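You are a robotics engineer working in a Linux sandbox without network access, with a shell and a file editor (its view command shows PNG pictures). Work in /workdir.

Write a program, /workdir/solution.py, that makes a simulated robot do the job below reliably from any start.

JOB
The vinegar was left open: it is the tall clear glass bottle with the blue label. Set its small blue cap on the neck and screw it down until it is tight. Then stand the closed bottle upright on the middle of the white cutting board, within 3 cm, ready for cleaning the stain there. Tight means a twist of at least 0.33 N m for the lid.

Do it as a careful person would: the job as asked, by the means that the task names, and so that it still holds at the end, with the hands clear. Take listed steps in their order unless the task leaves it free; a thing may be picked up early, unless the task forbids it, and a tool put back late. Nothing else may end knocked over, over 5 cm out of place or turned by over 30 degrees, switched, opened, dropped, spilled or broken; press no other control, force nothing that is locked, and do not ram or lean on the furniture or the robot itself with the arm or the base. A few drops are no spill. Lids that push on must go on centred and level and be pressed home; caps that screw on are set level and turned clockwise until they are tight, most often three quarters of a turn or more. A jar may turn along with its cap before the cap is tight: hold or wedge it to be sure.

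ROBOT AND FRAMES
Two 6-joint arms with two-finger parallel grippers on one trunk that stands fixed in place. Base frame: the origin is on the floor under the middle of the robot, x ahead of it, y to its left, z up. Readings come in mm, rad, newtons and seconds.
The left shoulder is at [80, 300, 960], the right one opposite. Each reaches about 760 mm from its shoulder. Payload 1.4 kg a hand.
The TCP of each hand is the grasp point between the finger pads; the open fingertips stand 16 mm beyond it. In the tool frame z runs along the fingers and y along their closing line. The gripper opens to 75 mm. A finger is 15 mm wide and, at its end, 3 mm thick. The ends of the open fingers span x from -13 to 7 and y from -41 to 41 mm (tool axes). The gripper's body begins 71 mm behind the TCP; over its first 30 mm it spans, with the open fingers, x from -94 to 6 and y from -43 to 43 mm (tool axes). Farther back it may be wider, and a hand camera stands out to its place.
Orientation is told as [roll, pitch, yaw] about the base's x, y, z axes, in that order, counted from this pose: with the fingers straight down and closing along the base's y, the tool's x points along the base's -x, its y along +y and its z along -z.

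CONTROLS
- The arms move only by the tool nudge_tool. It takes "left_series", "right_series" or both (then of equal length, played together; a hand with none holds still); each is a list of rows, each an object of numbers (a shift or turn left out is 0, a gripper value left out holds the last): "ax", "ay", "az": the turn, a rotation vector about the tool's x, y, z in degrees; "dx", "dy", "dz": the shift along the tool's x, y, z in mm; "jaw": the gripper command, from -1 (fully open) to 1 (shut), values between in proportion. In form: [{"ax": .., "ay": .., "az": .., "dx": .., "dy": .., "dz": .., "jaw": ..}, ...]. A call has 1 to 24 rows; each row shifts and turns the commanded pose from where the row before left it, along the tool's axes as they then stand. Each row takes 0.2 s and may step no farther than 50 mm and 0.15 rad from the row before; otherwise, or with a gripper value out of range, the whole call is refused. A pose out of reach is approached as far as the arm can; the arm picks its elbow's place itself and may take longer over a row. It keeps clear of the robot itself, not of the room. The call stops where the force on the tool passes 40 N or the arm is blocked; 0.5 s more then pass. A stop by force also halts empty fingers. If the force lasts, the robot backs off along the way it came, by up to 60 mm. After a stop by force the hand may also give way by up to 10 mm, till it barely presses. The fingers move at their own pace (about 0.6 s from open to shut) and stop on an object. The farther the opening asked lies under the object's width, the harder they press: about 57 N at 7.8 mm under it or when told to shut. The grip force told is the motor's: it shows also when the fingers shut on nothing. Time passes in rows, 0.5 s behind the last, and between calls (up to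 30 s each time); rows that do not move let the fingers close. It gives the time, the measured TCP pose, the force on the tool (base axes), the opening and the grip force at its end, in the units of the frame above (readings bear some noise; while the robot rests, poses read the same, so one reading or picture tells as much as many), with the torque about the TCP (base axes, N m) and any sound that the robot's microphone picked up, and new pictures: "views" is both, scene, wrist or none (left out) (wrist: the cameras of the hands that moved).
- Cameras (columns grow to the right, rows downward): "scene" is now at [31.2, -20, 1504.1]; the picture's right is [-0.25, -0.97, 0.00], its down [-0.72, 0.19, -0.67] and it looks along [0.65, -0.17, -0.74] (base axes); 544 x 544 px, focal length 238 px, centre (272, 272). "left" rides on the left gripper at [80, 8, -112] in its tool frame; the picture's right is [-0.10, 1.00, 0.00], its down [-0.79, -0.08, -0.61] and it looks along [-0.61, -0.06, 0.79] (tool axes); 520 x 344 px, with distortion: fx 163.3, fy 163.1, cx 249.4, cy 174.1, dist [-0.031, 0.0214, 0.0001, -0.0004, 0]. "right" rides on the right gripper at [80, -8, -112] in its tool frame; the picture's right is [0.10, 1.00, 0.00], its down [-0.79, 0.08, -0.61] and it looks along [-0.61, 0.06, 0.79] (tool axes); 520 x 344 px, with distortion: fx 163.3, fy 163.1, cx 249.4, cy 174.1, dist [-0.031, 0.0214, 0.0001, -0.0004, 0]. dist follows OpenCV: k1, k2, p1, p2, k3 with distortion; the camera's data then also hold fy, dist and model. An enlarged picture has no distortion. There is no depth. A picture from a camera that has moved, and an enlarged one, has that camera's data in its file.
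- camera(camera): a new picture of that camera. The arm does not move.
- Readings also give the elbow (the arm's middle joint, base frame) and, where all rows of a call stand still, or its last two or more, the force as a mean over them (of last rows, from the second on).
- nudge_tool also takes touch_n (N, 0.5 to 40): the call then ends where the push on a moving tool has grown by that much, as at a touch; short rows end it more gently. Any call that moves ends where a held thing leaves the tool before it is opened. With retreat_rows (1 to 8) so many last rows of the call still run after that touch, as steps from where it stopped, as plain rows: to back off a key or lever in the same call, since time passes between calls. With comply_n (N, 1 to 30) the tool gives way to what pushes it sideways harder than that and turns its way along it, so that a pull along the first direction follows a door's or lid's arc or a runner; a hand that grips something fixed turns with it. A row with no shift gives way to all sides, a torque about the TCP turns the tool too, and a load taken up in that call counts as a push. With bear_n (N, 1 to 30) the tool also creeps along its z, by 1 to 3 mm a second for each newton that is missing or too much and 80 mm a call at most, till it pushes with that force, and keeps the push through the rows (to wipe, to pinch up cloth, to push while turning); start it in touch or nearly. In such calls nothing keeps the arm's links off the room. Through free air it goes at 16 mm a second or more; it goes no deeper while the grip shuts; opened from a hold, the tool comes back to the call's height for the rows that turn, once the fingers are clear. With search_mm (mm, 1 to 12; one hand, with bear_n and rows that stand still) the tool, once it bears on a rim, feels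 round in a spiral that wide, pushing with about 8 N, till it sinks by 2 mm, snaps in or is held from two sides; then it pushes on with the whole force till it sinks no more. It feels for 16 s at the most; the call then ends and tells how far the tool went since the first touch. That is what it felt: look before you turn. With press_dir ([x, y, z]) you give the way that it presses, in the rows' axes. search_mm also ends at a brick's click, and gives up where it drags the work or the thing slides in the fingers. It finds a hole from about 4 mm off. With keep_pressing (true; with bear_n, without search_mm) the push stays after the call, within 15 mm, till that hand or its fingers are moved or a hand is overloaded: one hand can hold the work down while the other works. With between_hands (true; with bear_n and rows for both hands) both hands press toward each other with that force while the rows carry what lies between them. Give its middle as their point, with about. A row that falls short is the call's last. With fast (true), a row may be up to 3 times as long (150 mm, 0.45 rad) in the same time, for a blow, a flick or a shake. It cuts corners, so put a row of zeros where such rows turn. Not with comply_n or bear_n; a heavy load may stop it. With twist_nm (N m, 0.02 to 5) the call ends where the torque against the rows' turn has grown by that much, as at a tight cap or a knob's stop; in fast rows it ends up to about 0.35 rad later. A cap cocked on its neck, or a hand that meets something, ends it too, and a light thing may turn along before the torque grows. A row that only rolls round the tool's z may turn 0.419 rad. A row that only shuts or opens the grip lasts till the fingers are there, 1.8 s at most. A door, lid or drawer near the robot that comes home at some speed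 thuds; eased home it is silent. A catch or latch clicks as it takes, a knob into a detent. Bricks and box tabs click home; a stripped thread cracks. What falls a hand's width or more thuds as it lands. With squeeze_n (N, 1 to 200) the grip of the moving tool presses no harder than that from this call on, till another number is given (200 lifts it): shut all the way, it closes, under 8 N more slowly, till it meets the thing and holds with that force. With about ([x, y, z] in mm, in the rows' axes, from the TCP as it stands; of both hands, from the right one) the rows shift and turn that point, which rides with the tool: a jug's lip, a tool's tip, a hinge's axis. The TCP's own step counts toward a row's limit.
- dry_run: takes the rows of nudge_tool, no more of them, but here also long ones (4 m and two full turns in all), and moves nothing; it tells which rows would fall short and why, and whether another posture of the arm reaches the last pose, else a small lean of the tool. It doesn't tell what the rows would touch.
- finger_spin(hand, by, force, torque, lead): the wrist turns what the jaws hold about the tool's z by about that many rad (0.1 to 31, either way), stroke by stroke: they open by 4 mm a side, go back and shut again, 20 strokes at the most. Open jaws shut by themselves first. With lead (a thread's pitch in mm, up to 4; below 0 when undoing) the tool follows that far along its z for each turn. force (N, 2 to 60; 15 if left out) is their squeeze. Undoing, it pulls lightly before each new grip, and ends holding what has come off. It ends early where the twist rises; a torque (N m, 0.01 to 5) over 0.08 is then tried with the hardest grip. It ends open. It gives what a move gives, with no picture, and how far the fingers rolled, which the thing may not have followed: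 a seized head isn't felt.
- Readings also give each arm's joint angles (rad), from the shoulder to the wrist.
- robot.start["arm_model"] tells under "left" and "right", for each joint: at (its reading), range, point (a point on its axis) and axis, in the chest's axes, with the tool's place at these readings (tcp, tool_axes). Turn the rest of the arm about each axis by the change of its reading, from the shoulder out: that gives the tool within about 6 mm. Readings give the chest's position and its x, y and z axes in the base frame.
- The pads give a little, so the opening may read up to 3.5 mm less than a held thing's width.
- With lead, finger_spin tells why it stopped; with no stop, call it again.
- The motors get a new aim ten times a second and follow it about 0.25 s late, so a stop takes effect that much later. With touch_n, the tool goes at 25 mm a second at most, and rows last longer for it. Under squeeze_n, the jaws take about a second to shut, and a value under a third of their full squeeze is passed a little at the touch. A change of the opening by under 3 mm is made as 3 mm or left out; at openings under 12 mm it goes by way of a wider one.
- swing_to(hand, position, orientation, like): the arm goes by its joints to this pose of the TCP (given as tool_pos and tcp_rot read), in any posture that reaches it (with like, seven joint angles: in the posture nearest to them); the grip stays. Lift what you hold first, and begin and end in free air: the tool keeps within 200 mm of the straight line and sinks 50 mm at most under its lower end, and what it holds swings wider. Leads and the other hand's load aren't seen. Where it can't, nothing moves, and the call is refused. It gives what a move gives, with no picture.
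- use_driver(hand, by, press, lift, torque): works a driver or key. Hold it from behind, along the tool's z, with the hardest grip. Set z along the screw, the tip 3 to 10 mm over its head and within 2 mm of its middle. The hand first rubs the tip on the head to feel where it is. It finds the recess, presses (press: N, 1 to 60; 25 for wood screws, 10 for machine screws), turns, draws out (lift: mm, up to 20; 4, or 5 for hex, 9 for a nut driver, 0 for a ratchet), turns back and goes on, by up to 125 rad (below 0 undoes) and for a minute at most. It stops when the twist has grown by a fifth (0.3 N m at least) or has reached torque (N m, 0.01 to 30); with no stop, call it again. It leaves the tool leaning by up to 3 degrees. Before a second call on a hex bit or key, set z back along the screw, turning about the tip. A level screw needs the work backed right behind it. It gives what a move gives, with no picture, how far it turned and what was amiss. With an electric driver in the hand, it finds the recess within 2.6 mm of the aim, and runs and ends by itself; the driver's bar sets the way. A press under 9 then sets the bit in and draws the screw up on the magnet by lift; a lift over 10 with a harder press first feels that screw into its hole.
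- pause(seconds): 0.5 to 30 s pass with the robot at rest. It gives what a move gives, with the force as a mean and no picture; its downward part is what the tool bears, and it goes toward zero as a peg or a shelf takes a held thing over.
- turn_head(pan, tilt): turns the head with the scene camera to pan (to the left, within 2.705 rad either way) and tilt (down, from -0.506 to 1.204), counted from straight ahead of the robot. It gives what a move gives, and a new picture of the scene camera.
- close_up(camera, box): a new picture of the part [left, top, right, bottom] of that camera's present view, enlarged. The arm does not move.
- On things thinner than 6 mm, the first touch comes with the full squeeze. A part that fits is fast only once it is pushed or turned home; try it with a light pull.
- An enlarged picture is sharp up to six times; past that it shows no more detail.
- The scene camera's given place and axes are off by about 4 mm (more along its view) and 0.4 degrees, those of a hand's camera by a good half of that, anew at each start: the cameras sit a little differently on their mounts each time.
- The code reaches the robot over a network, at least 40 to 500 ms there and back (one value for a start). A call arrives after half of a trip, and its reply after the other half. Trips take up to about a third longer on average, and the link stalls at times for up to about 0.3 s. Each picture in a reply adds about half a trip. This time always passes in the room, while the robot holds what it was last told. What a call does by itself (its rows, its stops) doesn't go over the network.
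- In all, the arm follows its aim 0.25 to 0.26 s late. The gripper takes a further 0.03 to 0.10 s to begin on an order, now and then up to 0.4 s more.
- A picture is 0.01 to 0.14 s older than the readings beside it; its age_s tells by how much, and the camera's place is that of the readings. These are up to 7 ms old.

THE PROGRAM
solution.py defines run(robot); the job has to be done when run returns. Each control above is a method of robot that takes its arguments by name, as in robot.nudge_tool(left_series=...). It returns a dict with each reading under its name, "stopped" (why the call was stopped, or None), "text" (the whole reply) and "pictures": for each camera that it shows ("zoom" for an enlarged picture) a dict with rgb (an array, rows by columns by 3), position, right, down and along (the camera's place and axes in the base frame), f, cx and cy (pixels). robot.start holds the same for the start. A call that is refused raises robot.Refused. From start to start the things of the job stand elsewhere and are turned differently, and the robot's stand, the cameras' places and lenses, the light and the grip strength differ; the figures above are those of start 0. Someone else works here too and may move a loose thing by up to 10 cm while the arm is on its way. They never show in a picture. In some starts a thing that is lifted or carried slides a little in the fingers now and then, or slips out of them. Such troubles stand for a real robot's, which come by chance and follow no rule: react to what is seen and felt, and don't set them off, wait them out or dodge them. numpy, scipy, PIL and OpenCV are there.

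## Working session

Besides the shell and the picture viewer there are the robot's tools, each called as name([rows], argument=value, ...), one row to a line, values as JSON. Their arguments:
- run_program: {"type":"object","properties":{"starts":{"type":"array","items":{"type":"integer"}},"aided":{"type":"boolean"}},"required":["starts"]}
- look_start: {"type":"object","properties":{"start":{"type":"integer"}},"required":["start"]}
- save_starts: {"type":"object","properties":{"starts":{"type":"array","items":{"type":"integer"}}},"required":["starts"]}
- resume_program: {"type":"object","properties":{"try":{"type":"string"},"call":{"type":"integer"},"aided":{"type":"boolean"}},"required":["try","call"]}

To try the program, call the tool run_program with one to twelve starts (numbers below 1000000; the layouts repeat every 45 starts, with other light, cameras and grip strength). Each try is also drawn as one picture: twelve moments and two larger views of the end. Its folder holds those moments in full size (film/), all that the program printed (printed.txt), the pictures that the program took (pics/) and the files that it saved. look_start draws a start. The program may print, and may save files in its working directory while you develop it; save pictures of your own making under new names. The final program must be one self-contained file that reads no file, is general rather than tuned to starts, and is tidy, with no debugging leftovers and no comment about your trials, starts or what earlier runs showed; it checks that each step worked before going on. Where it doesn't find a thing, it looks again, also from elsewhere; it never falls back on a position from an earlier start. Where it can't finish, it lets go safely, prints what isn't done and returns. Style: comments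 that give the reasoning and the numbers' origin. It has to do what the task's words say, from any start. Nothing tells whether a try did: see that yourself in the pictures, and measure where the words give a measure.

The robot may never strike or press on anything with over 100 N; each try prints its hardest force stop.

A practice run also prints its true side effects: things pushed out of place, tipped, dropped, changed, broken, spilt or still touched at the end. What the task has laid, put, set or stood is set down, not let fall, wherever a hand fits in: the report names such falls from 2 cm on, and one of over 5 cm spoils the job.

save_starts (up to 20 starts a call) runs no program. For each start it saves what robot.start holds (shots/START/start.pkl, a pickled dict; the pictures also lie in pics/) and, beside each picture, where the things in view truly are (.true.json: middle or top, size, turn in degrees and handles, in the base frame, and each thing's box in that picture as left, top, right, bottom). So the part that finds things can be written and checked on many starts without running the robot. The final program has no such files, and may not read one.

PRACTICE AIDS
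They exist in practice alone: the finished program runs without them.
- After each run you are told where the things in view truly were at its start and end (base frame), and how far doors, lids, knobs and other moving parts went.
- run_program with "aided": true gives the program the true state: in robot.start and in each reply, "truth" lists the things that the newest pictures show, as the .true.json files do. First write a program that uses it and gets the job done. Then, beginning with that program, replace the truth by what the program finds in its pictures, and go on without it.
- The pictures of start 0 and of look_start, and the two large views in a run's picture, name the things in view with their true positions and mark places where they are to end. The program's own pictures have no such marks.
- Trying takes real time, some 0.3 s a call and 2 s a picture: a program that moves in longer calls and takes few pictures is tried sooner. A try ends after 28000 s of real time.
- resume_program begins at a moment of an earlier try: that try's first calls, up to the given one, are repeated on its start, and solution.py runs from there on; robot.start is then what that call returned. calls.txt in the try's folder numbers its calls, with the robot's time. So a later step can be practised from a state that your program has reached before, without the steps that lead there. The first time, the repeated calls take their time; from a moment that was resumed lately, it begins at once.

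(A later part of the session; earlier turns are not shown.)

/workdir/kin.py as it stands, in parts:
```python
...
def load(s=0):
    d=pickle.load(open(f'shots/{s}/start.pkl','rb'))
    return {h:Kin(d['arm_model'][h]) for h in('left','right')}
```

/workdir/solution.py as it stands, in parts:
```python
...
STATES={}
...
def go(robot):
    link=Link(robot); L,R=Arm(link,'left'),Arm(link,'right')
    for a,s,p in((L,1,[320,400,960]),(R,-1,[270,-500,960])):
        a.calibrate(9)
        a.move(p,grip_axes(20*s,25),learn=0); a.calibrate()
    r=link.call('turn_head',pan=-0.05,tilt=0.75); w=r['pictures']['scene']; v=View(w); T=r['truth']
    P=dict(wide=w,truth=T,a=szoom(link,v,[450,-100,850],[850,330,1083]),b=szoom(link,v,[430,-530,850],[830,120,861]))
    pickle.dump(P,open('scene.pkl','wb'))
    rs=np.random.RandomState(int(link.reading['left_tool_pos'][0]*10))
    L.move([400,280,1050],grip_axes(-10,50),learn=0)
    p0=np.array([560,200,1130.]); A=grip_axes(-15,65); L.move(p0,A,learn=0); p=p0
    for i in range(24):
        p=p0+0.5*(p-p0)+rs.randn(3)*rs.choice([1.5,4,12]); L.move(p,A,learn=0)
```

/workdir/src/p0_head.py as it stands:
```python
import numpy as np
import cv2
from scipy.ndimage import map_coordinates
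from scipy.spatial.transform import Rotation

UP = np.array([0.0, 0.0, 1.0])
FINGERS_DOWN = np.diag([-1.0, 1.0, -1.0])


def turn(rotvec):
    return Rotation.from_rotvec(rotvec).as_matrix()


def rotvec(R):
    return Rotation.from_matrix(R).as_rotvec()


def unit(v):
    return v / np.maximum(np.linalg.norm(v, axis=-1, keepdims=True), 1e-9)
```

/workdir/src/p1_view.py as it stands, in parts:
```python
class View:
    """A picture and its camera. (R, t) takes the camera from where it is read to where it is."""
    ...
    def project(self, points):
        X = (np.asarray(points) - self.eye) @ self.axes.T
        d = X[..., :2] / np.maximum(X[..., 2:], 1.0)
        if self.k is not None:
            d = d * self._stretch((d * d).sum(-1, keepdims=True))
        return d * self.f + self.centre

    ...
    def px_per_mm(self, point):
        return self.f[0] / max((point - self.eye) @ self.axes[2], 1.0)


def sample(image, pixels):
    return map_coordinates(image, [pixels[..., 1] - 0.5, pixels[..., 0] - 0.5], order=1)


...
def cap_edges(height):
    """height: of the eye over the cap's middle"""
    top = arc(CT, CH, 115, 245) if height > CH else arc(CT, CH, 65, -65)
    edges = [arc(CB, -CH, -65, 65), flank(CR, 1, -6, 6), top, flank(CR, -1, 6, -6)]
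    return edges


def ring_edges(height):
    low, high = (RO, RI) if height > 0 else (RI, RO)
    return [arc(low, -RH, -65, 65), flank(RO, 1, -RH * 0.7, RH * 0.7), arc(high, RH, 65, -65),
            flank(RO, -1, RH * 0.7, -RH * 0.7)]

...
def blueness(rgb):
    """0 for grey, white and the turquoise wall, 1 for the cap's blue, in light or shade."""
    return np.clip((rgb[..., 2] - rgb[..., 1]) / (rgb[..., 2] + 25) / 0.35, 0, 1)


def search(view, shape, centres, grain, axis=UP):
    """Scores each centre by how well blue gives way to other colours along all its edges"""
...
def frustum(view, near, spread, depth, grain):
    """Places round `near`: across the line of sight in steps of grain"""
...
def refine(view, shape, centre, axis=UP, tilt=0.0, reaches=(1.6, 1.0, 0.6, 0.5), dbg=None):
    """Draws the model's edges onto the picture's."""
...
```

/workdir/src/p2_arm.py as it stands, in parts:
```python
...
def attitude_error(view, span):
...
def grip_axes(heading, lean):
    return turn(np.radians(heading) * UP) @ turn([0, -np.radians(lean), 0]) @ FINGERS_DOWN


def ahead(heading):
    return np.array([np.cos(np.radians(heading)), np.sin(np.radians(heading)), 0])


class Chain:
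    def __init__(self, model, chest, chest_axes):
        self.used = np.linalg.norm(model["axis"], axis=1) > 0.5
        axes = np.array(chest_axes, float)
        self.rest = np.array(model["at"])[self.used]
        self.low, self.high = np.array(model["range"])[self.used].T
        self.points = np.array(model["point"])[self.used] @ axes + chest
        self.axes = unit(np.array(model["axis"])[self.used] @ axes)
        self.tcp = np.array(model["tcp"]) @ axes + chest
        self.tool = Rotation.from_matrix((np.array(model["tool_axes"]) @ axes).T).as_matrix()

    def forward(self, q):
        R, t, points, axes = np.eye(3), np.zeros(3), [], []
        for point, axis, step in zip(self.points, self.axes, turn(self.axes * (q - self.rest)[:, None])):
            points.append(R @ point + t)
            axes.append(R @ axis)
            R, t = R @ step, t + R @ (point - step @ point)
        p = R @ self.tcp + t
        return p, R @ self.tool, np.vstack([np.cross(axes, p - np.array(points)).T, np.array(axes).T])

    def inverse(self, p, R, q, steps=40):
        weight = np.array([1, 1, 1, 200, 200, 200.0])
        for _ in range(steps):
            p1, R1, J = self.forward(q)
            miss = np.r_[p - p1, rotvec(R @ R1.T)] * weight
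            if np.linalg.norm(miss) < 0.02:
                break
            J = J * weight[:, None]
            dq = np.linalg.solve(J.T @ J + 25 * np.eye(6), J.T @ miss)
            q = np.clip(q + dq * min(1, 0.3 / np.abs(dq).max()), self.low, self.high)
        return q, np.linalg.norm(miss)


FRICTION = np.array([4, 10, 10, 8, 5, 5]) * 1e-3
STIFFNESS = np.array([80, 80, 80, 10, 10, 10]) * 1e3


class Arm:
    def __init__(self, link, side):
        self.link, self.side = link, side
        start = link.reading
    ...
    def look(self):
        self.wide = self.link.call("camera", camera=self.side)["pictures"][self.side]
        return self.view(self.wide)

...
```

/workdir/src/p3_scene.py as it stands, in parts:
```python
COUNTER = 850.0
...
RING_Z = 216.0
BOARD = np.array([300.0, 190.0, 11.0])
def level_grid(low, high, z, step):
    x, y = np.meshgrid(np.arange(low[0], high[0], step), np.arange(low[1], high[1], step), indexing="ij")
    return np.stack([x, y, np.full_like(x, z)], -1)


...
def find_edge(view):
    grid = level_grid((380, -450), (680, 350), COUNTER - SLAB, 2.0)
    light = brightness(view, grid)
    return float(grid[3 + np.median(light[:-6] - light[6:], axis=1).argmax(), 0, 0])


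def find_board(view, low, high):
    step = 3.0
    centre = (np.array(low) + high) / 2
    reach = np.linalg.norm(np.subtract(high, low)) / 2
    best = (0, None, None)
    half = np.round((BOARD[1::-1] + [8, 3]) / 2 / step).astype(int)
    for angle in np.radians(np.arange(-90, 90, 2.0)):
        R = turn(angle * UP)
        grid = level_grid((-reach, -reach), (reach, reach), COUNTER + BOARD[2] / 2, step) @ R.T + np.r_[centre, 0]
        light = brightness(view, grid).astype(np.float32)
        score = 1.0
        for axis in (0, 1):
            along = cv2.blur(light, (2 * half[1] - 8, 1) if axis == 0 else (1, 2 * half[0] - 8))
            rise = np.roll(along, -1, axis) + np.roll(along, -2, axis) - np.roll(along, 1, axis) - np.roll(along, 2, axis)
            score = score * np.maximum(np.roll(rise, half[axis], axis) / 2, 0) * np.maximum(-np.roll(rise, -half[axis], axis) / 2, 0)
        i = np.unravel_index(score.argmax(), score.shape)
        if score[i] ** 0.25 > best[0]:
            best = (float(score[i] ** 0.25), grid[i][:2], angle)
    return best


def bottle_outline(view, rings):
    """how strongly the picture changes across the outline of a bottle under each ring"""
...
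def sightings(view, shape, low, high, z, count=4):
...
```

View /tmp/m.png

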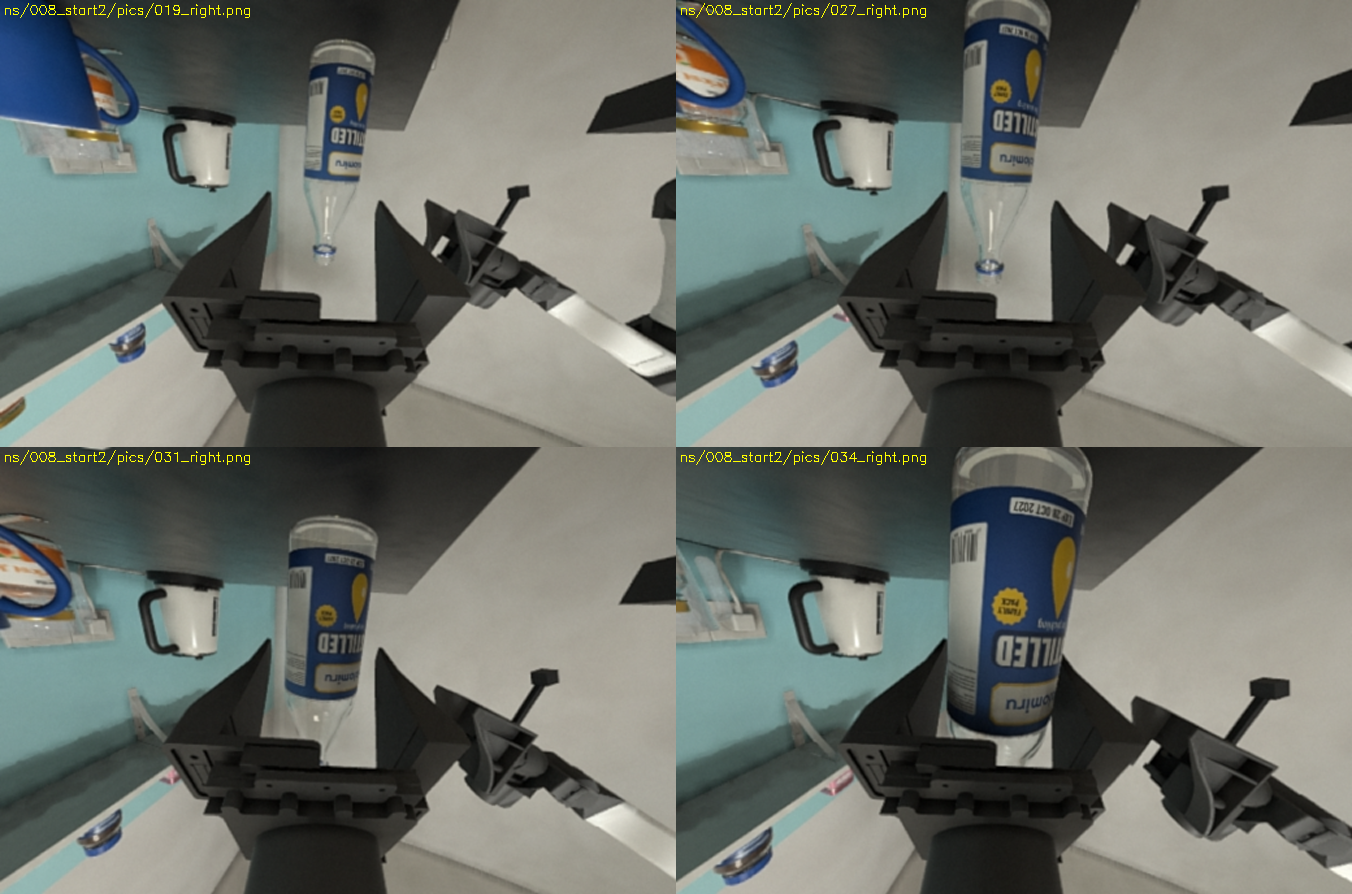

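```bash
cd /workdir; cp -r src src_old; python3 - <<'E'
s=open('src/p2_arm.py').read()
head=s[:s.index('class Chain:')]
open('src/p2_arm.py','w').write(head+'''class Chain:
    """An arm's six joints, from robot.start["arm_model"]; `offset` is what the joints lie off their readings."""

    def __init__(self, start, side):
        model, axes, chest = start["arm_model"][side], np.array(start["chest axes"], float), start["chest position"]
        self.used = np.linalg.norm(model["axis"], axis=1) > 0.5
        self.rest = np.array(model["at"])[self.used]
        self.low, self.high = np.array(model["range"])[self.used].T
        self.points = np.array(model["point"])[self.used] @ axes + chest
        self.axes = unit(np.array(model["axis"])[self.used] @ axes)
        self.tcp = np.array(model["tcp"]) @ axes + chest
        self.tool = Rotation.from_matrix((np.array(model["tool_axes"]) @ axes).T).as_matrix()
        self.offset = np.zeros(6)

    def forward(self, q):
        R, t, points, axes = np.eye(3), np.zeros(3), [], []
        for point, axis, step in zip(self.points, self.axes, turn(self.axes * (q + self.offset - self.rest)[:, None])):
            points.append(R @ point + t)
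            axes.append(R @ axis)
            R, t = R @ step, t + R @ (point - step @ point)
        p = R @ self.tcp + t
        return p, R @ self.tool, np.vstack([np.cross(axes, p - np.array(points)).T, np.array(axes).T])

    def inverse(self, p, R, q):
        weight = np.array([1, 1, 1, 200, 200, 200.0])
        for _ in range(40):
            p1, R1, J = self.forward(q)
            miss = np.r_[p - p1, rotvec(R @ R1.T)] * weight
            if np.linalg.norm(miss) < 0.02:
                break
            J = J * weight[:, None]
            dq = np.linalg.solve(J.T @ J + 25 * np.eye(6), J.T @ miss)
            q = np.clip(q + dq * min(1, 0.3 / np.abs(dq).max()), self.floor, self.high)
        return q, np.linalg.norm(miss)

    @property
    def floor(self):
        return np.maximum(self.low, [-9, -9, ELBOW_STRAIGHT, -9, -9, -9])


ELBOW_STRAIGHT = 0.32
FRICTION = np.array([3.6, 12, 9, 7.5, 4.5, 5]) * 1e-3
STIFFNESS = np.array([80, 80, 80, 10, 10, 10]) * 1e3


def wrench(down=0.0, twist=0.0):
    return np.array([0, 0, -down, 0, 0, 1000 * twist])


class Setback(Exception):
    """A step did not work"""


class Link:
    def __init__(self, robot):
        self.robot, self.reading = robot, dict(robot.start)
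        self.calls = 0  # DBG

    def call(self, name, **arguments):
        try:
            reply = getattr(self.robot, name)(**arguments)
        except self.robot.Refused as refusal:
            raise Setback(f"{name} was refused: {refusal}") from None
        self.reading.update(reply)
        self.calls += 1  # DBG
        return reply

    def enlarge(self, camera, view, points):
        pixels = view.project(points)
        half = view.size / 2 * np.clip((np.ptp(pixels, axis=0) / view.size).max(), 1 / 6, 1)
        middle = np.clip((pixels.min(0) + pixels.max(0)) / 2, half, view.size - half)
        box = [int(round(v)) for v in np.r_[middle - half, middle + half]]
        return self.call("close_up", camera=camera, box=box)["pictures"]["zoom"]


class Arm:
    def __init__(self, link, side):
        self.link, self.side = link, side
        self.as_read, self.actual = Chain(link.reading, side), Chain(link.reading, side)
        self.sights = []
        self.aim = self.read_pose()
        self.load = 0.0
        self.shift = np.zeros(3)
        self.camera_shift = np.zeros(3)

    def read(self, name):
        return self.link.reading[f"{self.side}_{name}"]

    def read_pose(self):
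        R = Rotation.from_euler("xyz", self.read("tcp_rot")).as_matrix() @ FINGERS_DOWN
        return np.array(self.read("tool_pos"), float), R

    def joints(self):
        return self.as_read.inverse(*self.read_pose(), np.array(self.read("joint angles"))[self.as_read.used])[0]

    def pose(self):
        p, R, _ = self.actual.forward(self.joints())
        return p + self.shift, R

    def bearing(self, point):
        d = point - self.actual.points[0]
        return np.degrees(np.arctan2(d[1], d[0]))

    def distance(self, points):
        return np.linalg.norm((points - self.actual.points[0])[..., :2], axis=-1)

    def reaches(self, p, R, margin=0.06):
        q, miss = self.actual.inverse(p - self.shift, R, self.actual.rest)
        return miss < 1 and (q > self.actual.floor + margin).all() and (q < self.actual.high - margin).all()

    def view(self, pic):
        (p0, R0), (p, R) = self.read_pose(), self.pose()
        return View(pic, R @ R0.T, p - R @ R0.T @ p0 + R @ self.camera_shift)

    def look(self):
        self.wide = self.link.call("camera", camera=self.side)["pictures"][self.side]
        return self.view(self.wide)

    def enlarge(self, points):
        return self.view(self.link.enlarge(self.side, self.view(self.wide), points))

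    def calibrate(self, span=3):
        error, cov = attitude_error(self.look(), span)
        J = self.actual.forward(self.joints())[2][3:]
        self.sights.append((J, error + J @ self.actual.offset, np.linalg.inv(cov + np.radians(0.3) ** 2 * np.eye(3))))
        trust = np.ones(len(self.sights))
        for _ in range(8):
            A, b = np.diag(np.radians([0.7, 0.7, 0.7, 3, 3, 3]) ** -2.0), np.zeros(6)
            for w, (J, seen, info) in zip(trust, self.sights):
                A, b = A + w * J.T @ info @ J, b + w * J.T @ info @ seen
            offset = np.linalg.solve(A, b)
            trust = [1 / (1 + (np.linalg.norm(seen - J @ offset) / 0.015) ** 2) for J, seen, _ in self.sights]
        self.actual.offset = offset
        log('cal', self.side, np.degrees(error), np.degrees(offset))  # DBG

    def follow(self, poses, push=np.zeros(6), opening=None):
        q = self.joints()
        anchor, way, rows = q.copy(), np.zeros(6), []
        for (p, R), extra in zip(poses, np.broadcast_to(push, (len(poses), 6))):
            q, miss = self.actual.inverse(p - self.shift, R, q)
            moved = np.abs(q - anchor) > 0.0012
            way[moved], anchor[moved] = np.sign(q - anchor)[moved], q[moved]
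            torques = self.actual.forward(q)[2].T @ (extra + wrench(down=-self.load))
            command = np.clip(q + way * FRICTION + torques / STIFFNESS, self.as_read.floor, self.as_read.high)
            (p0, R0), (p1, R1, _) = self.aim, self.as_read.forward(command)
            w = rotvec(R0.T @ R1)
            n = int(max(np.linalg.norm(p1 - p0) / 48, np.linalg.norm(w) / 0.145)) + 1
            for k in range(n):
                step = np.r_[(R0 @ turn(w * k / n)).T @ (p1 - p0), np.degrees(w)] / n
                rows.append(dict(zip(("dx", "dy", "dz", "ax", "ay", "az"), map(float, step))))
            self.aim = p1, R1
        if opening is not None:
            rows[0]["jaw"] = jaw_for(opening)
        for i in range(0, len(rows), 24):
            stopped = self.link.call("nudge_tool", **{self.side + "_series": rows[i:i + 24]})["stopped"]
            if stopped:
                self.aim = self.read_pose()
                log('STOP', self.link.reading['text'])  # DBG
                raise Setback(f"the {self.side} hand was stopped: {stopped}")
        movelog(self, p, R, miss)  # DBG

    def line(self, p, R, step=35):
        p0, R0 = self.pose()
        w = rotvec(R0.T @ R)
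        n = int(1.5 * max(np.linalg.norm(p - p0) / step, np.linalg.norm(w) / (step * 0.003))) + 1
        f = np.arange(1, n + 1) / n
        return [(p0 + (p - p0) * s, R0 @ turn(w * s)) for s in f * f * (3 - 2 * f)]

    def move(self, p, R, step=35, **options):
        self.follow(self.line(p, R, step), **options)
        return self.pose()[0] - p

    def bear(self, sag):
        J = self.actual.forward(self.joints())[2][2]
        self.load += sag / (J * J / STIFFNESS).sum()

    def place(self, p, R, within=1.5, height=3.0, **options):
        for _ in range(4):
            miss = self.move(p, R, **options)
            if np.linalg.norm(miss[:2]) < within and abs(miss[2]) < height:
                break
            self.bear(-0.5 * np.clip(miss[2], -10, 10))
        return miss

    def grip(self, force):
        r = self.link.call("nudge_tool", **{self.side + "_series": [{"jaw": 1}]}, squeeze_n=force)
        log('grip', self.side, self.read('opening'), self.read('gripper_force'), self.pose()[0].round(1), sounds(r))  # DBG
        return self.read("opening")

    def open(self, width=75):
        r = self.link.call("nudge_tool", **{self.side + "_series": [{"jaw": jaw_for(width)}]})
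        log('open', self.side, self.read('opening'), self.pose()[0].round(1), sounds(r))  # DBG


def jaw_for(width):
    return float(1 - width / 37.5)
''')
E
cat > src/dbg.py <<'E'

import pickle
np.set_printoptions(precision=2,suppress=True,linewidth=200)
_LOG=open('log.txt','w'); FITS=[]; SCENES=[]; STATES={}
def log(*a): print(*a,file=_LOG,flush=True)
def sounds(r): return [l for l in r['text'].split('\n') if not l.startswith(('time_s','left_','right_','chest','head pan','left joints allow','right joints allow','scene','truth','taken')) and 'picture' not in l] or ''
def movelog(a,p,R,miss):
    p1,R1=a.pose(); r=a.link.reading; z=R1[:,2]
    log(f"{a.link.calls} {r['time_s']:.0f}s {a.side[0]}",p1.round(0),'h%.0f l%.0f'%(np.degrees(np.arctan2(z[1],z[0])),np.degrees(np.arccos(-z[2]))),'e',(p1-p).round(1),'a',np.degrees(rotvec(R1@R.T)).round(1),'ld %.1f'%a.load,'Fz',a.read('ft_force')[2],'Tz',a.read('torque')[2],'o',a.read('opening'),'MISS %.0f'%miss if miss>1 else '',sounds(r))
def tr(link,tag=''):
    if not link.reading.get('truth'): return
    T=link.call('camera',camera='scene')['truth']
    log('   TRUE',tag,*[(o['name'][:3],o['centre'],o['yaw'],o['tilt']) for o in T if o['name'] in('condiment bottle','plastic board') or o['name']=='lid' and o['size'][0]<40])
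def pack(v): return dict(v.__dict__,rgb=v.rgb.astype(np.uint8))
def dump():
    pickle.dump([(t,pack(v),*r) for t,v,*r in FITS],open('fits.pkl','wb')); pickle.dump([(t,pack(v)) for t,v in SCENES],open('scenes.pkl','wb'))
def ck(job,tag):
    arm=lambda a:{k:(v.__dict__ if isinstance(v,Chain) else v) for k,v in a.__dict__.items() if k not in('link','wide')}
    STATES[str(job.link.calls)]=pickle.dumps(dict(calls=job.link.calls,left=arm(job.left),right=arm(job.right),job={k:v for k,v in job.__dict__.items() if k not in('link','left','right')}))
    log('== CK',tag,'call',job.link.calls); pickle.dump(STATES,open('states.pkl','wb'))
def restore(robot):
    s=pickle.loads(STATE); job=Job.__new__(Job); job.__dict__.update(s['job']); job.link=Link(robot); job.link.calls=s['calls']
    for side in('left','right'):
        a=Arm.__new__(Arm); a.__dict__.update(s[side]); a.link=job.link; setattr(job,side,a)
        for k in('as_read','actual'):
            c=Chain.__new__(Chain); c.__dict__=s[side][k]; setattr(a,k,c)
    return job
E
python3 - <<'E'
s=open('/workdir/src/p1_view.py').read()
s=s.replace('''def ring_edges(height):''','''def screwed_cap_edges(height):
    return cap_edges(height)[1:]


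def ring_edges(height):''')
open('/workdir/src/p1_view.py','w').write(s)
E
cat > src/p4_job.py <<'E'


CAP_Z = 9.0
ON_RIM, ON_THREAD, HOME_GAP = 26.5, 14.5, 11.3
TURN_LEAN, STEEP_LEAN, BODY_LEAN, NECK_LEAN = 65, 45, 70, 93
BODY_Z, NECK_Z = 88.0, 197.0
CAP_OPENING = 52
HAND = np.array([(x, y, z) for x in (6, -44, -94) for y in (-43, 0, 43) for z in (-71, -101)]
                + [(x, s * y, z) for s in (1, -1) for x, y, z in ((0, 30, 16), (0, 40, -25), (-45, 42, -30), (-44, 62, -70))], float)
CAMERA = np.array([80.0, 0, -112])


def box_corners(low, high):
    return np.array(np.meshgrid(*zip(low, high)), float).reshape(3, -1).T


def measure(arm, shape, near, spread, axis=UP, tilt=0.0):
    view = arm.enlarge(box_corners(near - spread - 18, near + spread + 18))
    grain = max(0.8, spread / 16)
    centres = frustum(view, near, spread, spread, grain)
    score = search(view, shape, centres, grain, axis)
    D = []  # DBG
    centre, axis, parts = refine(view, shape, centres[score.argmax()], axis, tilt, dbg=D)
    FITS.append(('%d %s %.2f' % (arm.link.calls, shape.__name__[:-6], score.max()), *D[0], shape.__name__, near, spread, axis, tilt))  # DBG
    log('  fit', len(FITS) - 1, shape.__name__[:-6], centre, centre - near, np.degrees(axis[:2]), '%.2f' % score.max(), parts)  # DBG
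    if score.max() < 0.5 or parts.mean() < 0.7 or parts.min() < 0.3:
        raise Setback(f"the {arm.side} hand's camera does not show the {shape.__name__[:-6].replace('_', ' ')} where it should be")
    return centre, axis


def cap_grip(cap, heading, lean):
    drop = 16 * np.cos(np.radians(lean)) + 7 * np.sin(np.radians(lean))
    return cap + (drop + 2 - CAP_Z) * UP - 2 * ahead(heading), grip_axes(heading, lean)


class Job:
    def __init__(self, robot):
        self.link = Link(robot)
        self.left, self.right = Arm(self.link, "left"), Arm(self.link, "right")
        self.tight = False
        self.lifted = None
        self.edge = self.board = self.ring = self.cap = None

    # ---- looking

    def rest(self, arm):
        p, R = ([320.0, 400, 980], grip_axes(10, 35)) if arm is self.left else ([270.0, -500, 980], grip_axes(-10, 35))
        arm.move(np.array(p), R, opening=75)

    def begin(self):
        for arm, side in ((self.left, 1), (self.right, -1)):
            arm.calibrate(9)
            arm.move(np.array([360.0, 300 * side, 970]), grip_axes(0, 15))
            arm.place(np.array([400.0, 240 * side, 1020]), grip_axes(-20 * side, 70), 5, 5)
            arm.calibrate()
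            self.rest(arm)
            arm.calibrate()

    def scene_views(self, pan, tilt):
        wide = View(self.link.call("turn_head", pan=pan, tilt=tilt)["pictures"]["scene"])
        self.edge = find_edge(wide)
        for y0, y1 in ((-110, 380), (-600, 120)):
            low, high = (self.edge - 20, y0), (self.edge + 340, y1)
            view = View(self.link.enlarge("scene", wide, box_corners((*low, COUNTER), (*high, COUNTER + 250))))
            yield view, low, high

    def hand_views(self, arm, y, heading):
        arm.move(np.array([self.edge - 80, y, COUNTER + 330]), grip_axes(heading, 35))
        arm.look()
        low, high = (self.edge - 20, y - 350), (self.edge + 340, y + 200)
        view = arm.enlarge(box_corners((*low, COUNTER), (*high, COUNTER)))
        self.rest(arm)
        yield view, low, high

    def survey(self):
        self.board = self.ring = self.cap = None
        self.capped = False
        for views in (self.scene_views(-0.05, 0.75), self.scene_views(-0.2, 0.9),
                      self.hand_views(self.left, 330, -30), self.hand_views(self.right, -100, 10)):
            for view, low, high in views:
                SCENES.append((self.link.calls, view))  # DBG
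                if self.board is None and low[1] < -400:
                    self.board = find_board(view, low, high)
                if self.ring is None:
                    self.ring, self.capped = find_bottle(view, low, high)
                if self.cap is None:
                    self.cap = find_cap(view, low, high)
                if self.board is not None and self.ring is not None and (self.capped or self.cap is not None):
                    if self.off_board(self.ring) < 0:
                        self.ring = on_ray(view, self.ring, BOARD[2])
                    log('SURVEY edge', self.edge, 'board', self.board, 'ring', self.ring, 'capped', self.capped, 'cap', self.cap)  # DBG
                    tr(self.link, 'survey')  # DBG
                    return
        missing = "board" if self.board is None else "bottle" if self.ring is None else "cap"
        raise Setback(f"the {missing} is not to be seen")

    # ---- planning

    def off_board(self, points):
        centre, angle = self.board
        local = np.abs((points[..., :2] - centre) @ turn(angle * UP)[:2, :2]) - BOARD[1::-1] / 2
        return np.linalg.norm(np.maximum(local, 0), axis=-1) + np.minimum(local.max(-1), 0)

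    def room(self, p, R, ring):
        points = p + np.vstack([HAND, CAMERA]) @ R.T
        radius = np.interp(points[:, 2] - ring[2], [-85, -20], [33, 16])
        radius[-1] += 18
        return (np.linalg.norm(points[:, :2] - ring[:2], axis=1) - radius).min()

    def cap_heading(self, ring, lean):
        options = []
        for heading in range(-85, 50, 5):
            p, R = cap_grip(self.cap, heading, lean)
            camera = p + R @ CAMERA
            floor = COUNTER + BOARD[2] * (self.off_board(camera) < 20)
            room = min(self.room(p + d * (UP - 0.4 * ahead(heading)), R, ring) for d in (0, 40, 80, 120))
            room = min(room - 8, np.hypot(max(self.edge - camera[0], 0), max(camera[2] - floor, 0)) - 18)
            if room > 6:
                options.append((min(room, 30) - 0.1 * abs(heading - self.left.bearing(self.cap)), heading))
        return next((h for _, h in sorted(options, reverse=True) if self.left.reaches(*cap_grip(self.cap, h, lean))), None)

    def strain(self, spots):
        return np.maximum(self.left.distance(spots) - 612, self.right.distance(spots) - 692)

    def work_spots(self):
        spots = level_grid((self.edge + 56, -60), (self.edge + 200, 220), COUNTER + RING_Z, 8).reshape(-1, 3)
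        spots = spots[(self.strain(spots) < -6) & (self.off_board(spots) > 48)]
        cost = np.maximum(self.strain(spots), -35) - 0.3 * np.minimum(spots[:, 0] - self.edge, 90)
        return spots[np.argsort(cost + 0.05 * np.linalg.norm(spots - self.ring, axis=1))]

    def passes_cap(self, spot):
        if self.capped:
            return False
        path = np.linspace(self.ring, spot, 20)[:, :2] - self.cap[:2]
        gaps = np.linalg.norm(path, axis=1)
        return gaps.min() < min(70, gaps[0]) or gaps[-1] < 75

    def next_step(self):
        if self.tight and self.capped:
            return self.deliver
        self.tight = False
        if self.strain(self.ring) < 0 and self.off_board(self.ring) > 25:
            spots = [self.ring]
        else:
            spots = list(self.work_spots())
        for spot in spots[::3]:
            if not self.passes_cap(spot) and (self.capped or self.cap_heading(spot, TURN_LEAN) is not None):
                return self.close if spot is self.ring else lambda: self.fetch(spot)
        if not self.capped and self.cap_heading(self.ring, STEEP_LEAN) is not None:
            return self.park_cap
        spots = [s for s in self.work_spots() if self.capped or np.linalg.norm((s - self.cap)[:2]) > 110]
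        if not spots:
            raise Setback("there is no free place for the bottle within reach of both hands")
        return lambda: self.fetch(spots[0])

    # ---- the bottle

    def sight_bottle(self, arm, spread):
        shape, near = (screwed_cap_edges, self.ring + 12 * UP) if self.capped else (ring_edges, self.ring)
        arm.shift += near - measure(arm, shape, near, spread)[0]

    def take_bottle(self, arm, heading, lean, height, width):
        R, u = grip_axes(heading, lean), ahead(heading)
        p = self.ring + (height - RING_Z) * UP
        look = p + max(138 - height, 0) * UP
        arm.move(look - 135 * u, R, opening=75)
        arm.calibrate()
        self.sight_bottle(arm, 28)
        arm.place(look - 80 * u, R)
        arm.look()
        self.sight_bottle(arm, 10)
        arm.place(p - 58 * u, R)
        miss = arm.move(p + 2 * u, R, step=12)
        if np.linalg.norm(miss) > 14:
            raise Setback("the hand did not get round the bottle")
        if not width - 8 < arm.grip(60) < width + 8:
            raise Setback("the bottle is not between the fingers")
        arm.move(*arm.pose())
        tr(self.link, 'took bottle')  # DBG

    def carry(self, arm, shift, rise, swing):
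        p, R = arm.pose()
        self.lifted = arm, arm.load
        top = p + rise * UP
        for _ in range(8):
            sag = -arm.move(top, R, step=12)[2]
            if abs(sag) < 5:
                break
            arm.bear(0.8 * sag)
        else:
            raise Setback("the bottle did not come up")
        tr(self.link, 'lifted')  # DBG
        R = turn(np.radians(swing) * UP) @ R
        arm.move(top + shift * [1, 1, 0], R, step=20)
        arm.place(top + shift * [1, 1, 0], R, 3, 6, step=12)
        tr(self.link, 'carried')  # DBG
        arm.move(p + shift, R, step=8)
        self.set_down()

    def set_down(self):
        arm, empty = self.lifted
        weight, arm.load, self.lifted = arm.load - empty, empty, None
        arm.follow([arm.pose()] * 14, push=[wrench(down=d) for d in np.linspace(-weight, 1, 14)])
        arm.move(*arm.pose())
        tr(self.link, 'set down')  # DBG

    def withdraw(self, arm):
        arm.open()
        p, R = arm.pose()
        back = -unit(R[:, 2] * [1, 1, 0])
        arm.move(p + 70 * back + 8 * UP, R, step=15)
        arm.move(p + 140 * back + max(COUNTER + 140 - p[2], 8) * UP, R)
        self.rest(arm)

    def fetch(self, spot):
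        ck(self, 'fetch %s' % spot)  # DBG
        arm = min((self.left, self.right), key=lambda a: a.distance(self.ring) + 30 * (a is self.right))
        heading = arm.bearing(self.ring)
        if not arm.reaches(self.ring + (NECK_Z - RING_Z) * UP - 15 * ahead(heading), grip_axes(heading, NECK_LEAN), 0):
            raise Setback("the bottle is out of reach")
        self.take_bottle(arm, heading, NECK_LEAN, NECK_Z, 29)
        over = self.passes_cap(spot) or self.off_board(np.linspace(self.ring, spot, 20)).min() < 40
        self.carry(arm, spot - self.ring, 36 if over else 18, arm.bearing(spot) - heading)
        self.withdraw(arm)

    def deliver(self):
        ck(self, 'deliver')  # DBG
        goal = np.r_[self.board[0], COUNTER + BOARD[2] + RING_Z]
        heading = self.right.bearing(self.ring) + 10
        if not self.right.reaches(self.ring + (BODY_Z - RING_Z) * UP, grip_axes(heading, BODY_LEAN)):
            return self.fetch(self.work_spots()[0])
        self.take_bottle(self.right, heading, BODY_LEAN, BODY_Z, 64)
        self.carry(self.right, goal - self.ring, goal[2] - self.ring[2] + 18, self.right.bearing(goal) + 10 - heading)
        self.withdraw(self.right)

    # ---- the cap

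    def pick_cap(self, lean):
        arm, heading = self.left, self.cap_heading(self.ring, lean)
        (p, R), u = cap_grip(self.cap, heading, lean), ahead(heading)
        arm.move(p - 130 * u + 110 * UP, R, opening=CAP_OPENING)
        arm.calibrate()
        arm.move(p - 40 * u + 95 * UP, R)
        arm.look()
        arm.shift += self.cap - measure(arm, cap_edges, self.cap, 28)[0]
        arm.place(p - 5 * u + 35 * UP, R)
        arm.look()
        arm.shift += self.cap - measure(arm, cap_edges, self.cap, 8)[0]
        arm.place(p + 20 * UP, R)
        if np.linalg.norm(arm.move(p, R, step=8)) > 7:
            raise Setback("the hand did not get down to the cap")
        if not 27 < arm.grip(32) < 34:
            raise Setback("the cap is not between the fingers")
        p1, R1 = arm.pose()
        self.held, self.held_axis = R1.T @ (self.cap - p1) * [1, 0, 1], R1.T @ UP
        self.cap_in_hand = True
        arm.move(p + 30 * UP - 5 * u, R, step=15)
        self.sight_held_cap()
        tr(self.link, 'picked')  # DBG
        return heading

    def sight_held_cap(self):
        arm = self.left
        arm.look()
        p, R = arm.pose()
        centre, axis = measure(arm, cap_edges, p + R @ self.held, 6, R @ self.held_axis, 0.09)
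        self.held, self.held_axis = R.T @ (centre - p), R.T @ axis
        arm.camera_shift[1] -= self.held[1]
        self.held[1] = 0
        log('  held', self.held, 'cam', arm.camera_shift)  # DBG

    def cap_pose(self, centre, heading, lean):
        R = grip_axes(heading, lean)
        R = turn(np.cross(grip_axes(heading, self.lean) @ self.held_axis, UP)) @ R
        return centre - R @ self.held, R

    def put_cap(self, place):
        arm = self.left
        heading = arm.bearing(place)
        arm.move(*self.cap_pose(place + 25 * UP, heading, self.lean), step=25)
        arm.move(*self.cap_pose(place, heading, self.lean), step=8)
        arm.move(*arm.pose(), push=wrench(down=1.2))
        arm.move(*arm.pose())
        arm.open(CAP_OPENING)
        self.cap_in_hand = False
        p, R = arm.pose()
        arm.move(p + 50 * UP - 10 * ahead(heading), R, step=15)

    def parking_place(self):
        return np.array([self.edge + 85, max(self.ring[1] + 130, 270), COUNTER + CAP_Z])

    def park_cap(self):
        ck(self, 'park')  # DBG
        self.lean = STEEP_LEAN
        self.pick_cap(STEEP_LEAN)
        self.put_cap(self.parking_place())
        self.rest(self.left)

    def sight_gap(self, look=True):
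        ring = measure(self.left, ring_edges, self.ring, 7)[0]
        p, R = self.left.pose()
        return p + R @ self.held - ring

    def seat_cap(self, heading):
        arm, u = self.left, ahead(heading)

        def at(forward, height, tilt):
            return self.cap_pose(self.ring + forward * u + height * UP, heading, TURN_LEAN + tilt)

        p, R = arm.pose()
        arm.move(np.r_[(p - 45 * unit(R[:, 2] * [1, 1, 0]))[:2], self.ring[2] + 50], R)
        arm.move(*at(-15, 52, 8))
        arm.calibrate()
        self.sight_bottle(arm, 16)
        for _ in range(4):
            arm.place(*at(-4, ON_RIM + 10, 8))
            self.sight_held_cap()
            self.sight_bottle(arm, 6)
            arm.place(*at(-4, ON_RIM + 8, 8), within=1.2)
            tr(self.link, 'above')  # DBG
            heights = np.linspace(ON_RIM + 6, ON_RIM - 2, 6)
            arm.follow([at(-4, z, 8) for z in heights], push=[wrench(down=d) for d in np.linspace(0, 1, 6)])
            arm.follow([at(*row) for row in np.linspace((-3.5, ON_RIM - 2, 8), (3.5, ON_RIM - 4, 8), 10)], push=wrench(down=1.5))
            arm.follow([at(*row) for row in np.linspace((3.5, ON_RIM - 4, 8), (0, ON_THREAD + 1, 0), 10)], push=wrench(down=2))
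            self.sight_held_cap()
            gap = self.sight_gap()
            tilt = np.degrees(np.linalg.norm((arm.pose()[1] @ self.held_axis)[:2]))
            log('  seated?', gap, tilt)  # DBG
            tr(self.link, 'seated')  # DBG
            if gap[2] < ON_THREAD + 3 and tilt < 4:
                self.cap_in_hand = False
                return
            p, R = arm.pose()
            arm.move(p + (ON_RIM + 12 - gap[2]) * UP, R, step=8)
        raise Setback("the cap does not go over the neck")

    def regrip(self, centre, heading):
        arm = self.left
        self.held, self.held_axis = [(grip_axes(0, TURN_LEAN).T @ v) for v in ([1.0, 0, -4], UP)]
        for _ in range(2):
            arm.look()
            centre = measure(arm, screwed_cap_edges, centre, 8)[0]
            p, R = self.cap_pose(centre, heading, TURN_LEAN)
            if np.linalg.norm(arm.pose()[0] - p) > 2.5:
                arm.place(p, R, 2, 2.5)
            break
        if not 27 < arm.grip(32) < 34:
            raise Setback("the cap is not between the fingers")
        p, R = arm.pose()
        self.held = R.T @ (centre - p) * [1, 0, 1]

    def twist(self):
        return (self.left.read("torque")[2] - self.right.read("torque")[2]) / 2

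    def stroke(self, heading, last):
        arm, hold = self.left, self.right.pose()
        p, R = arm.pose()
        centre, twist, most, steps = p + R @ self.held, 0.0, 0.0, 0
        while heading > last and most < 0.6 and steps < 9:
            snug = most > 0.22
            if snug:
                if not steps:
                    arm.grip(50)
                steps += 1
                self.right.follow([hold], push=wrench(2, twist))
            headings = [heading - 2.5] if snug else np.linspace(heading, max(heading - 10, last), 5)[1:]
            arm.follow([self.cap_pose(centre, h, TURN_LEAN) for h in headings], push=wrench(2.5, -twist * snug))
            heading, twist = headings[-1], self.twist()
            most = max(most, twist)
            p, R = arm.pose()
            centre[:2] += (0.2 if snug else 0.6) * (p + R @ self.held - centre)[:2]
            log('  twist %.0f %.2f' % (heading, twist))  # DBG
        if steps:
            for share in (0.5, 0):
                arm.follow([self.cap_pose(centre, heading + 2 * (1 - share), TURN_LEAN)], push=wrench(0, -twist * share))
                self.right.follow([hold], push=wrench(0, twist * share))
        arm.move(*arm.pose())
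        arm.open(48)
        tr(self.link, 'stroke')  # DBG
        return centre, heading, most >= 0.6 or steps == 9 and most > 0.45

    def close(self):
        ck(self, 'close')  # DBG
        left, right = self.left, self.right
        body = self.ring + (BODY_Z - RING_Z) * UP
        holds = [h for h in range(80, 45, -5) if right.reaches(body + 5 * ahead(h), grip_axes(h, BODY_LEAN), 0.12)]
        if not holds:
            raise Setback("the right hand cannot hold the bottle there")
        self.take_bottle(right, holds[0], BODY_LEAN, BODY_Z, 64)
        self.lean = TURN_LEAN
        if not self.capped:
            self.pick_cap(TURN_LEAN)
        span = [h for h in range(-70, holds[0] - 64, 5) if left.reaches(self.ring + 24 * UP, grip_axes(h, TURN_LEAN))]
        if len(span) < 6:
            raise Setback("the left hand cannot turn the cap there")
        first, last = span[-1], max(span[0], span[-1] - 70)
        log('  span', holds[0], first, last)  # DBG
        if self.capped:
            heading = first
            centre = self.ring + 13 * UP
            left.move(centre - 120 * ahead(first) + 30 * UP, grip_axes(first, TURN_LEAN), opening=48)
            left.move(centre - 45 * ahead(first) + 10 * UP, grip_axes(first, TURN_LEAN))
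            left.calibrate()
            self.sight_bottle(left, 28)
            left.place(centre + 4 * UP, grip_axes(first, TURN_LEAN), step=12)
            self.regrip(centre, first)
        else:
            heading = min(first, holds[0] - 88)
            self.seat_cap(heading)
        ck(self, 'seated')  # DBG
        for _ in range(18):
            centre, heading, tight = self.stroke(heading, last)
            if tight:
                break
            left.follow([self.cap_pose(centre, h, TURN_LEAN) for h in np.linspace(heading, first, 13)[1:]])
            heading = first
            self.regrip(centre, heading)
        else:
            raise Setback("the cap turns without getting tight")
        left.look()
        cap, axis = measure(left, cap_edges, centre, 8, tilt=0.09)
        gap = cap - measure(left, ring_edges, cap - HOME_GAP * UP, 3)[0]
        log('  closed?', gap, np.degrees(axis[:2]))  # DBG
        self.tight = True
        self.withdraw(left)
        self.withdraw(right)

    # ---- the whole

    def let_go(self):
        if self.lifted:
            self.set_down()
        if getattr(self, 'cap_in_hand', False) and self.left.read("opening") > 20:
            self.put_cap(self.parking_place())
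        self.cap_in_hand = False
        for arm in (self.left, self.right):
            if arm.pose()[0][0] > 400:
                self.withdraw(arm)
            else:
                self.rest(arm)

    def done(self):
        return self.tight and self.capped and np.linalg.norm(self.ring[:2] - self.board[0]) < 16

    def work(self):
        setbacks = []
        for _ in range(20):
            try:
                self.survey()
                if self.done():
                    print("Done")
                    return
                self.next_step()()
            except Setback as setback:
                log('SETBACK', setback)  # DBG
                tr(self.link, 'setback')  # DBG
                ck(self, 'setback')  # DBG
                setbacks.append(str(setback))
                self.let_go()
                if len(setbacks) > 3:
                    break
        print("Not done:", setbacks)


def run(robot):
    try:  # DBG
        job = Job(robot)
        job.begin()
        job.work()
    finally:  # DBG
        dump()  # DBG
E
python3 - <<'E'
s=open('/workdir/src/p3_scene.py').read()
s=s.replace("""    return best


def bottle_outline""","""    log('  board score %.2f' % best[0])  # DBG
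    return best[1:] if best[0] > 0.25 else None


def bottle_outline""")
s+='''

def solid_blue(view, centre):
    spots = view.project(centre) + view.px_per_mm(centre) * (level_grid((-9, -9), (10, 10), 0, 3)[..., :2])
    return (sample(blueness(cv2.GaussianBlur(view.rgb, (0, 0), 0.8)), spots) > 0.4).mean()


def find_cap(view, low, high):
    found = [(score * solid_blue(view, c), c) for score, c in sightings(view, cap_edges, low, high, COUNTER + CAP_Z)]
    log('  cap scores', [round(f[0], 2) for f in found])  # DBG
    score, centre = max(found, key=lambda f: f[0], default=(0, None))
    return centre if score > 0.55 else None


def find_bottle(view, low, high):
    found = [(score, c, False) for score, c in sightings(view, ring_edges, low, high, COUNTER + RING_Z)]
    found += [(score * solid_blue(view, c) * 1.2, c - 12 * UP, True) for score, c in sightings(view, screwed_cap_edges, low, high, COUNTER + RING_Z + 12)]
    found = [(score * bottle_outline(view, c[None])[0], c, capped) for score, c, capped in found]
    log('  bottle scores', [round(f[0], 2) for f in found])  # DBG
    score, ring, capped = max(found, key=lambda f: f[0], default=(0, None, False))
    return (ring, capped) if score > 0.35 else (None, False)


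def on_ray(view, point, rise):
    return point + (view.eye - point) * rise / (view.eye[2] - point[2])
'''
open('/workdir/src/p3_scene.py','w').write(s)
E
cat > mk.py <<'E'
import sys,pickle
src=''.join(open(f).read() for f in ['src/p0_head.py','src/dbg.py','src/p1_view.py','src/p2_arm.py','src/p3_scene.py','src/p4_job.py'])
if len(sys.argv)>1:
    b=pickle.load(open(f'runs/{sys.argv[1]}/states.pkl','rb'))[sys.argv[2]]
    body=open(sys.argv[3]).read() if len(sys.argv)>3 else 'def go(job): job.work()\n'
    src+='\nSTATE=%r\n'%b+body+'def run(robot):\n    try: go(restore(robot))\n    finally: dump()\n'
open('solution.py','w').write(src); compile(src,'s','exec')
E
python3 mk.py
cat > plan.py <<'E'
import os,pickle,json,glob,time,sys
os.chdir('/tmp'); exec(open('/workdir/solution.py').read())
class Rb: pass
for n in range(45):
    r=Rb(); r.start=pickle.load(open(f'/workdir/shots/{n}/start.pkl','rb')); j=Job(r)
    T=json.load(open(f'/workdir/shots/{n}/pics/000_scene.true.json')); T=T if isinstance(T,list) else T['things']
    g=lambda name:[o for o in T if o['name']==name and not(name=='lid' and o['size'][0]>40)][0]
    j.cap=np.array(g('lid')['centre'],float); j.ring=np.r_[g('condiment bottle')['centre'][:2],1066.]; j.edge=j.cap[0]-109; K=g('plastic board'); j.board=(np.array(K['centre'][:2]),np.radians(K['yaw']-90)); j.capped=False
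    out=[]; t=time.time()
    def fetch(s): out.append('fetch(%d,%d)%s'%(s[0],s[1],'!' if j.passes_cap(s) else '')); j.ring=s
    def park(): out.append('park h%s'%j.cap_heading(j.ring,45)); j.cap=j.parking_place()
    def close(): out.append('close h%s strain %d'%(j.cap_heading(j.ring,65),j.strain(j.ring))); j.tight=True
    j.fetch,j.park_cap,j.close=fetch,park,close; r0=j.ring[:2]; c0=j.cap[:2]
    for i in range(5):
        if not j.tight: j.next_step()()
    print(n,r0.astype(int),c0.astype(int),*out,'%.1fs'%(time.time()-t))
E
python3 plan.py
```

```text
0 [748   0] [620 130] fetch(567,28) close h-10 strain -36 0.0s
1 [546  32] [570 180] close h0 strain -57 0.0s
2 [600  72] [620 180] close h0 strain -26 0.0s
3 [718  47] [670 230] fetch(617,84) close h0 strain -14 0.0s
4 [540  31] [570 130] close h-10 strain -61 0.0s
5 [666  70] [670 180] park h-20 fetch(617,84) close h-5 strain -14 0.0s
6 [520  38] [570 180] close h0 strain -82 0.0s
7 [675  30] [620 180] fetch(591,76) close h-5 strain -35 0.0s
8 [692 127] [620 180] fetch(591,84) close h-10 strain -36 0.0s
9 [699  90] [620 180] fetch(591,84) close h-10 strain -36 0.0s
10 [659 157] [570 180] fetch(581,100) close h-10 strain -35 0.0s
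11 [598 112] [620 230] close h0 strain -14 0.0s
12 [713  36] [620 130] fetch(575,20) close h-5 strain -25 0.0s
13 [667  35] [570 180] fetch(589,76) close h0 strain -37 0.0s
14 [719  34] [620 130] fetch(575,20) close h-5 strain -25 0.0s
15 [534 102] [570 180] park h-85 close h-5 strain -70 0.0s
16 [710  73] [620 130] fetch(567,20) close h-5 strain -33 0.0s
17 [636  47] [570 130] fetch(573,44) close h-10 strain -38 0.0s
18 [706 101] [620 130] fetch(567,4) close h0 strain -24 0.0s
19 [629 121] [570 230] fetch(581,100) close h0 strain -35 0.0s
20 [646  63] [570 180] fetch(589,76) close h0 strain -37 0.0s
21 [694 125] [620 180] fetch(591,84) close h-10 strain -36 0.0s
22 [657  46] [620 180] fetch(591,76) close h-5 strain -35 0.0s
23 [600  53] [570 180] close h0 strain -18 0.0s
24 [749  60] [670 130] park h-10 fetch(617,84) close h-5 strain -14 0.0s
25 [564  53] [620 180] close h0 strain -50 0.0s
26 [704  56] [670 180] park h-10 fetch(617,84) close h-5 strain -14 0.0s
27 [754  22] [670 130] park h-10 fetch(617,84) close h-5 strain -14 0.0s
28 [603  33] [670 180] close h0 strain -6 0.0s
29 [692 113] [620 230] fetch(591,84) close h0 strain -36 0.0s
30 [669 110] [620 180] fetch(591,84) close h-10 strain -36 0.0s
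31 [696 150] [620 180] park h-10 fetch(567,124) close h0 strain -31 0.0s
32 [651  37] [570 130] fetch(573,44) close h-10 strain -38 0.0s
33 [666  46] [620 180] fetch(591,76) close h-5 strain -35 0.0s
34 [552 111] [570 180] park h-85 close h-5 strain -50 0.0s
35 [698  28] [620 180] fetch(591,76) close h-5 strain -35 0.0s
36 [594  91] [620 230] close h0 strain -30 0.0s
37 [645  29] [620 130] fetch(567,20) close h-5 strain -32 0.0s
38 [678  65] [620 230] fetch(591,76) close h0 strain -35 0.0s
39 [655 120] [570 180] fetch(589,84) close h0 strain -38 0.0s
40 [646  90] [620 230] fetch(591,84) close h0 strain -36 0.0s
41 [712  71] [620 180] fetch(591,76) close h-5 strain -35 0.0s
42 [629  73] [620 180] fetch(591,76) close h-5 strain -35 0.0s
43 [597  69] [620 180] close h0 strain -27 0.0s
44 [701 128] [620 180] fetch(591,84) close h-10 strain -36 0.0s
```

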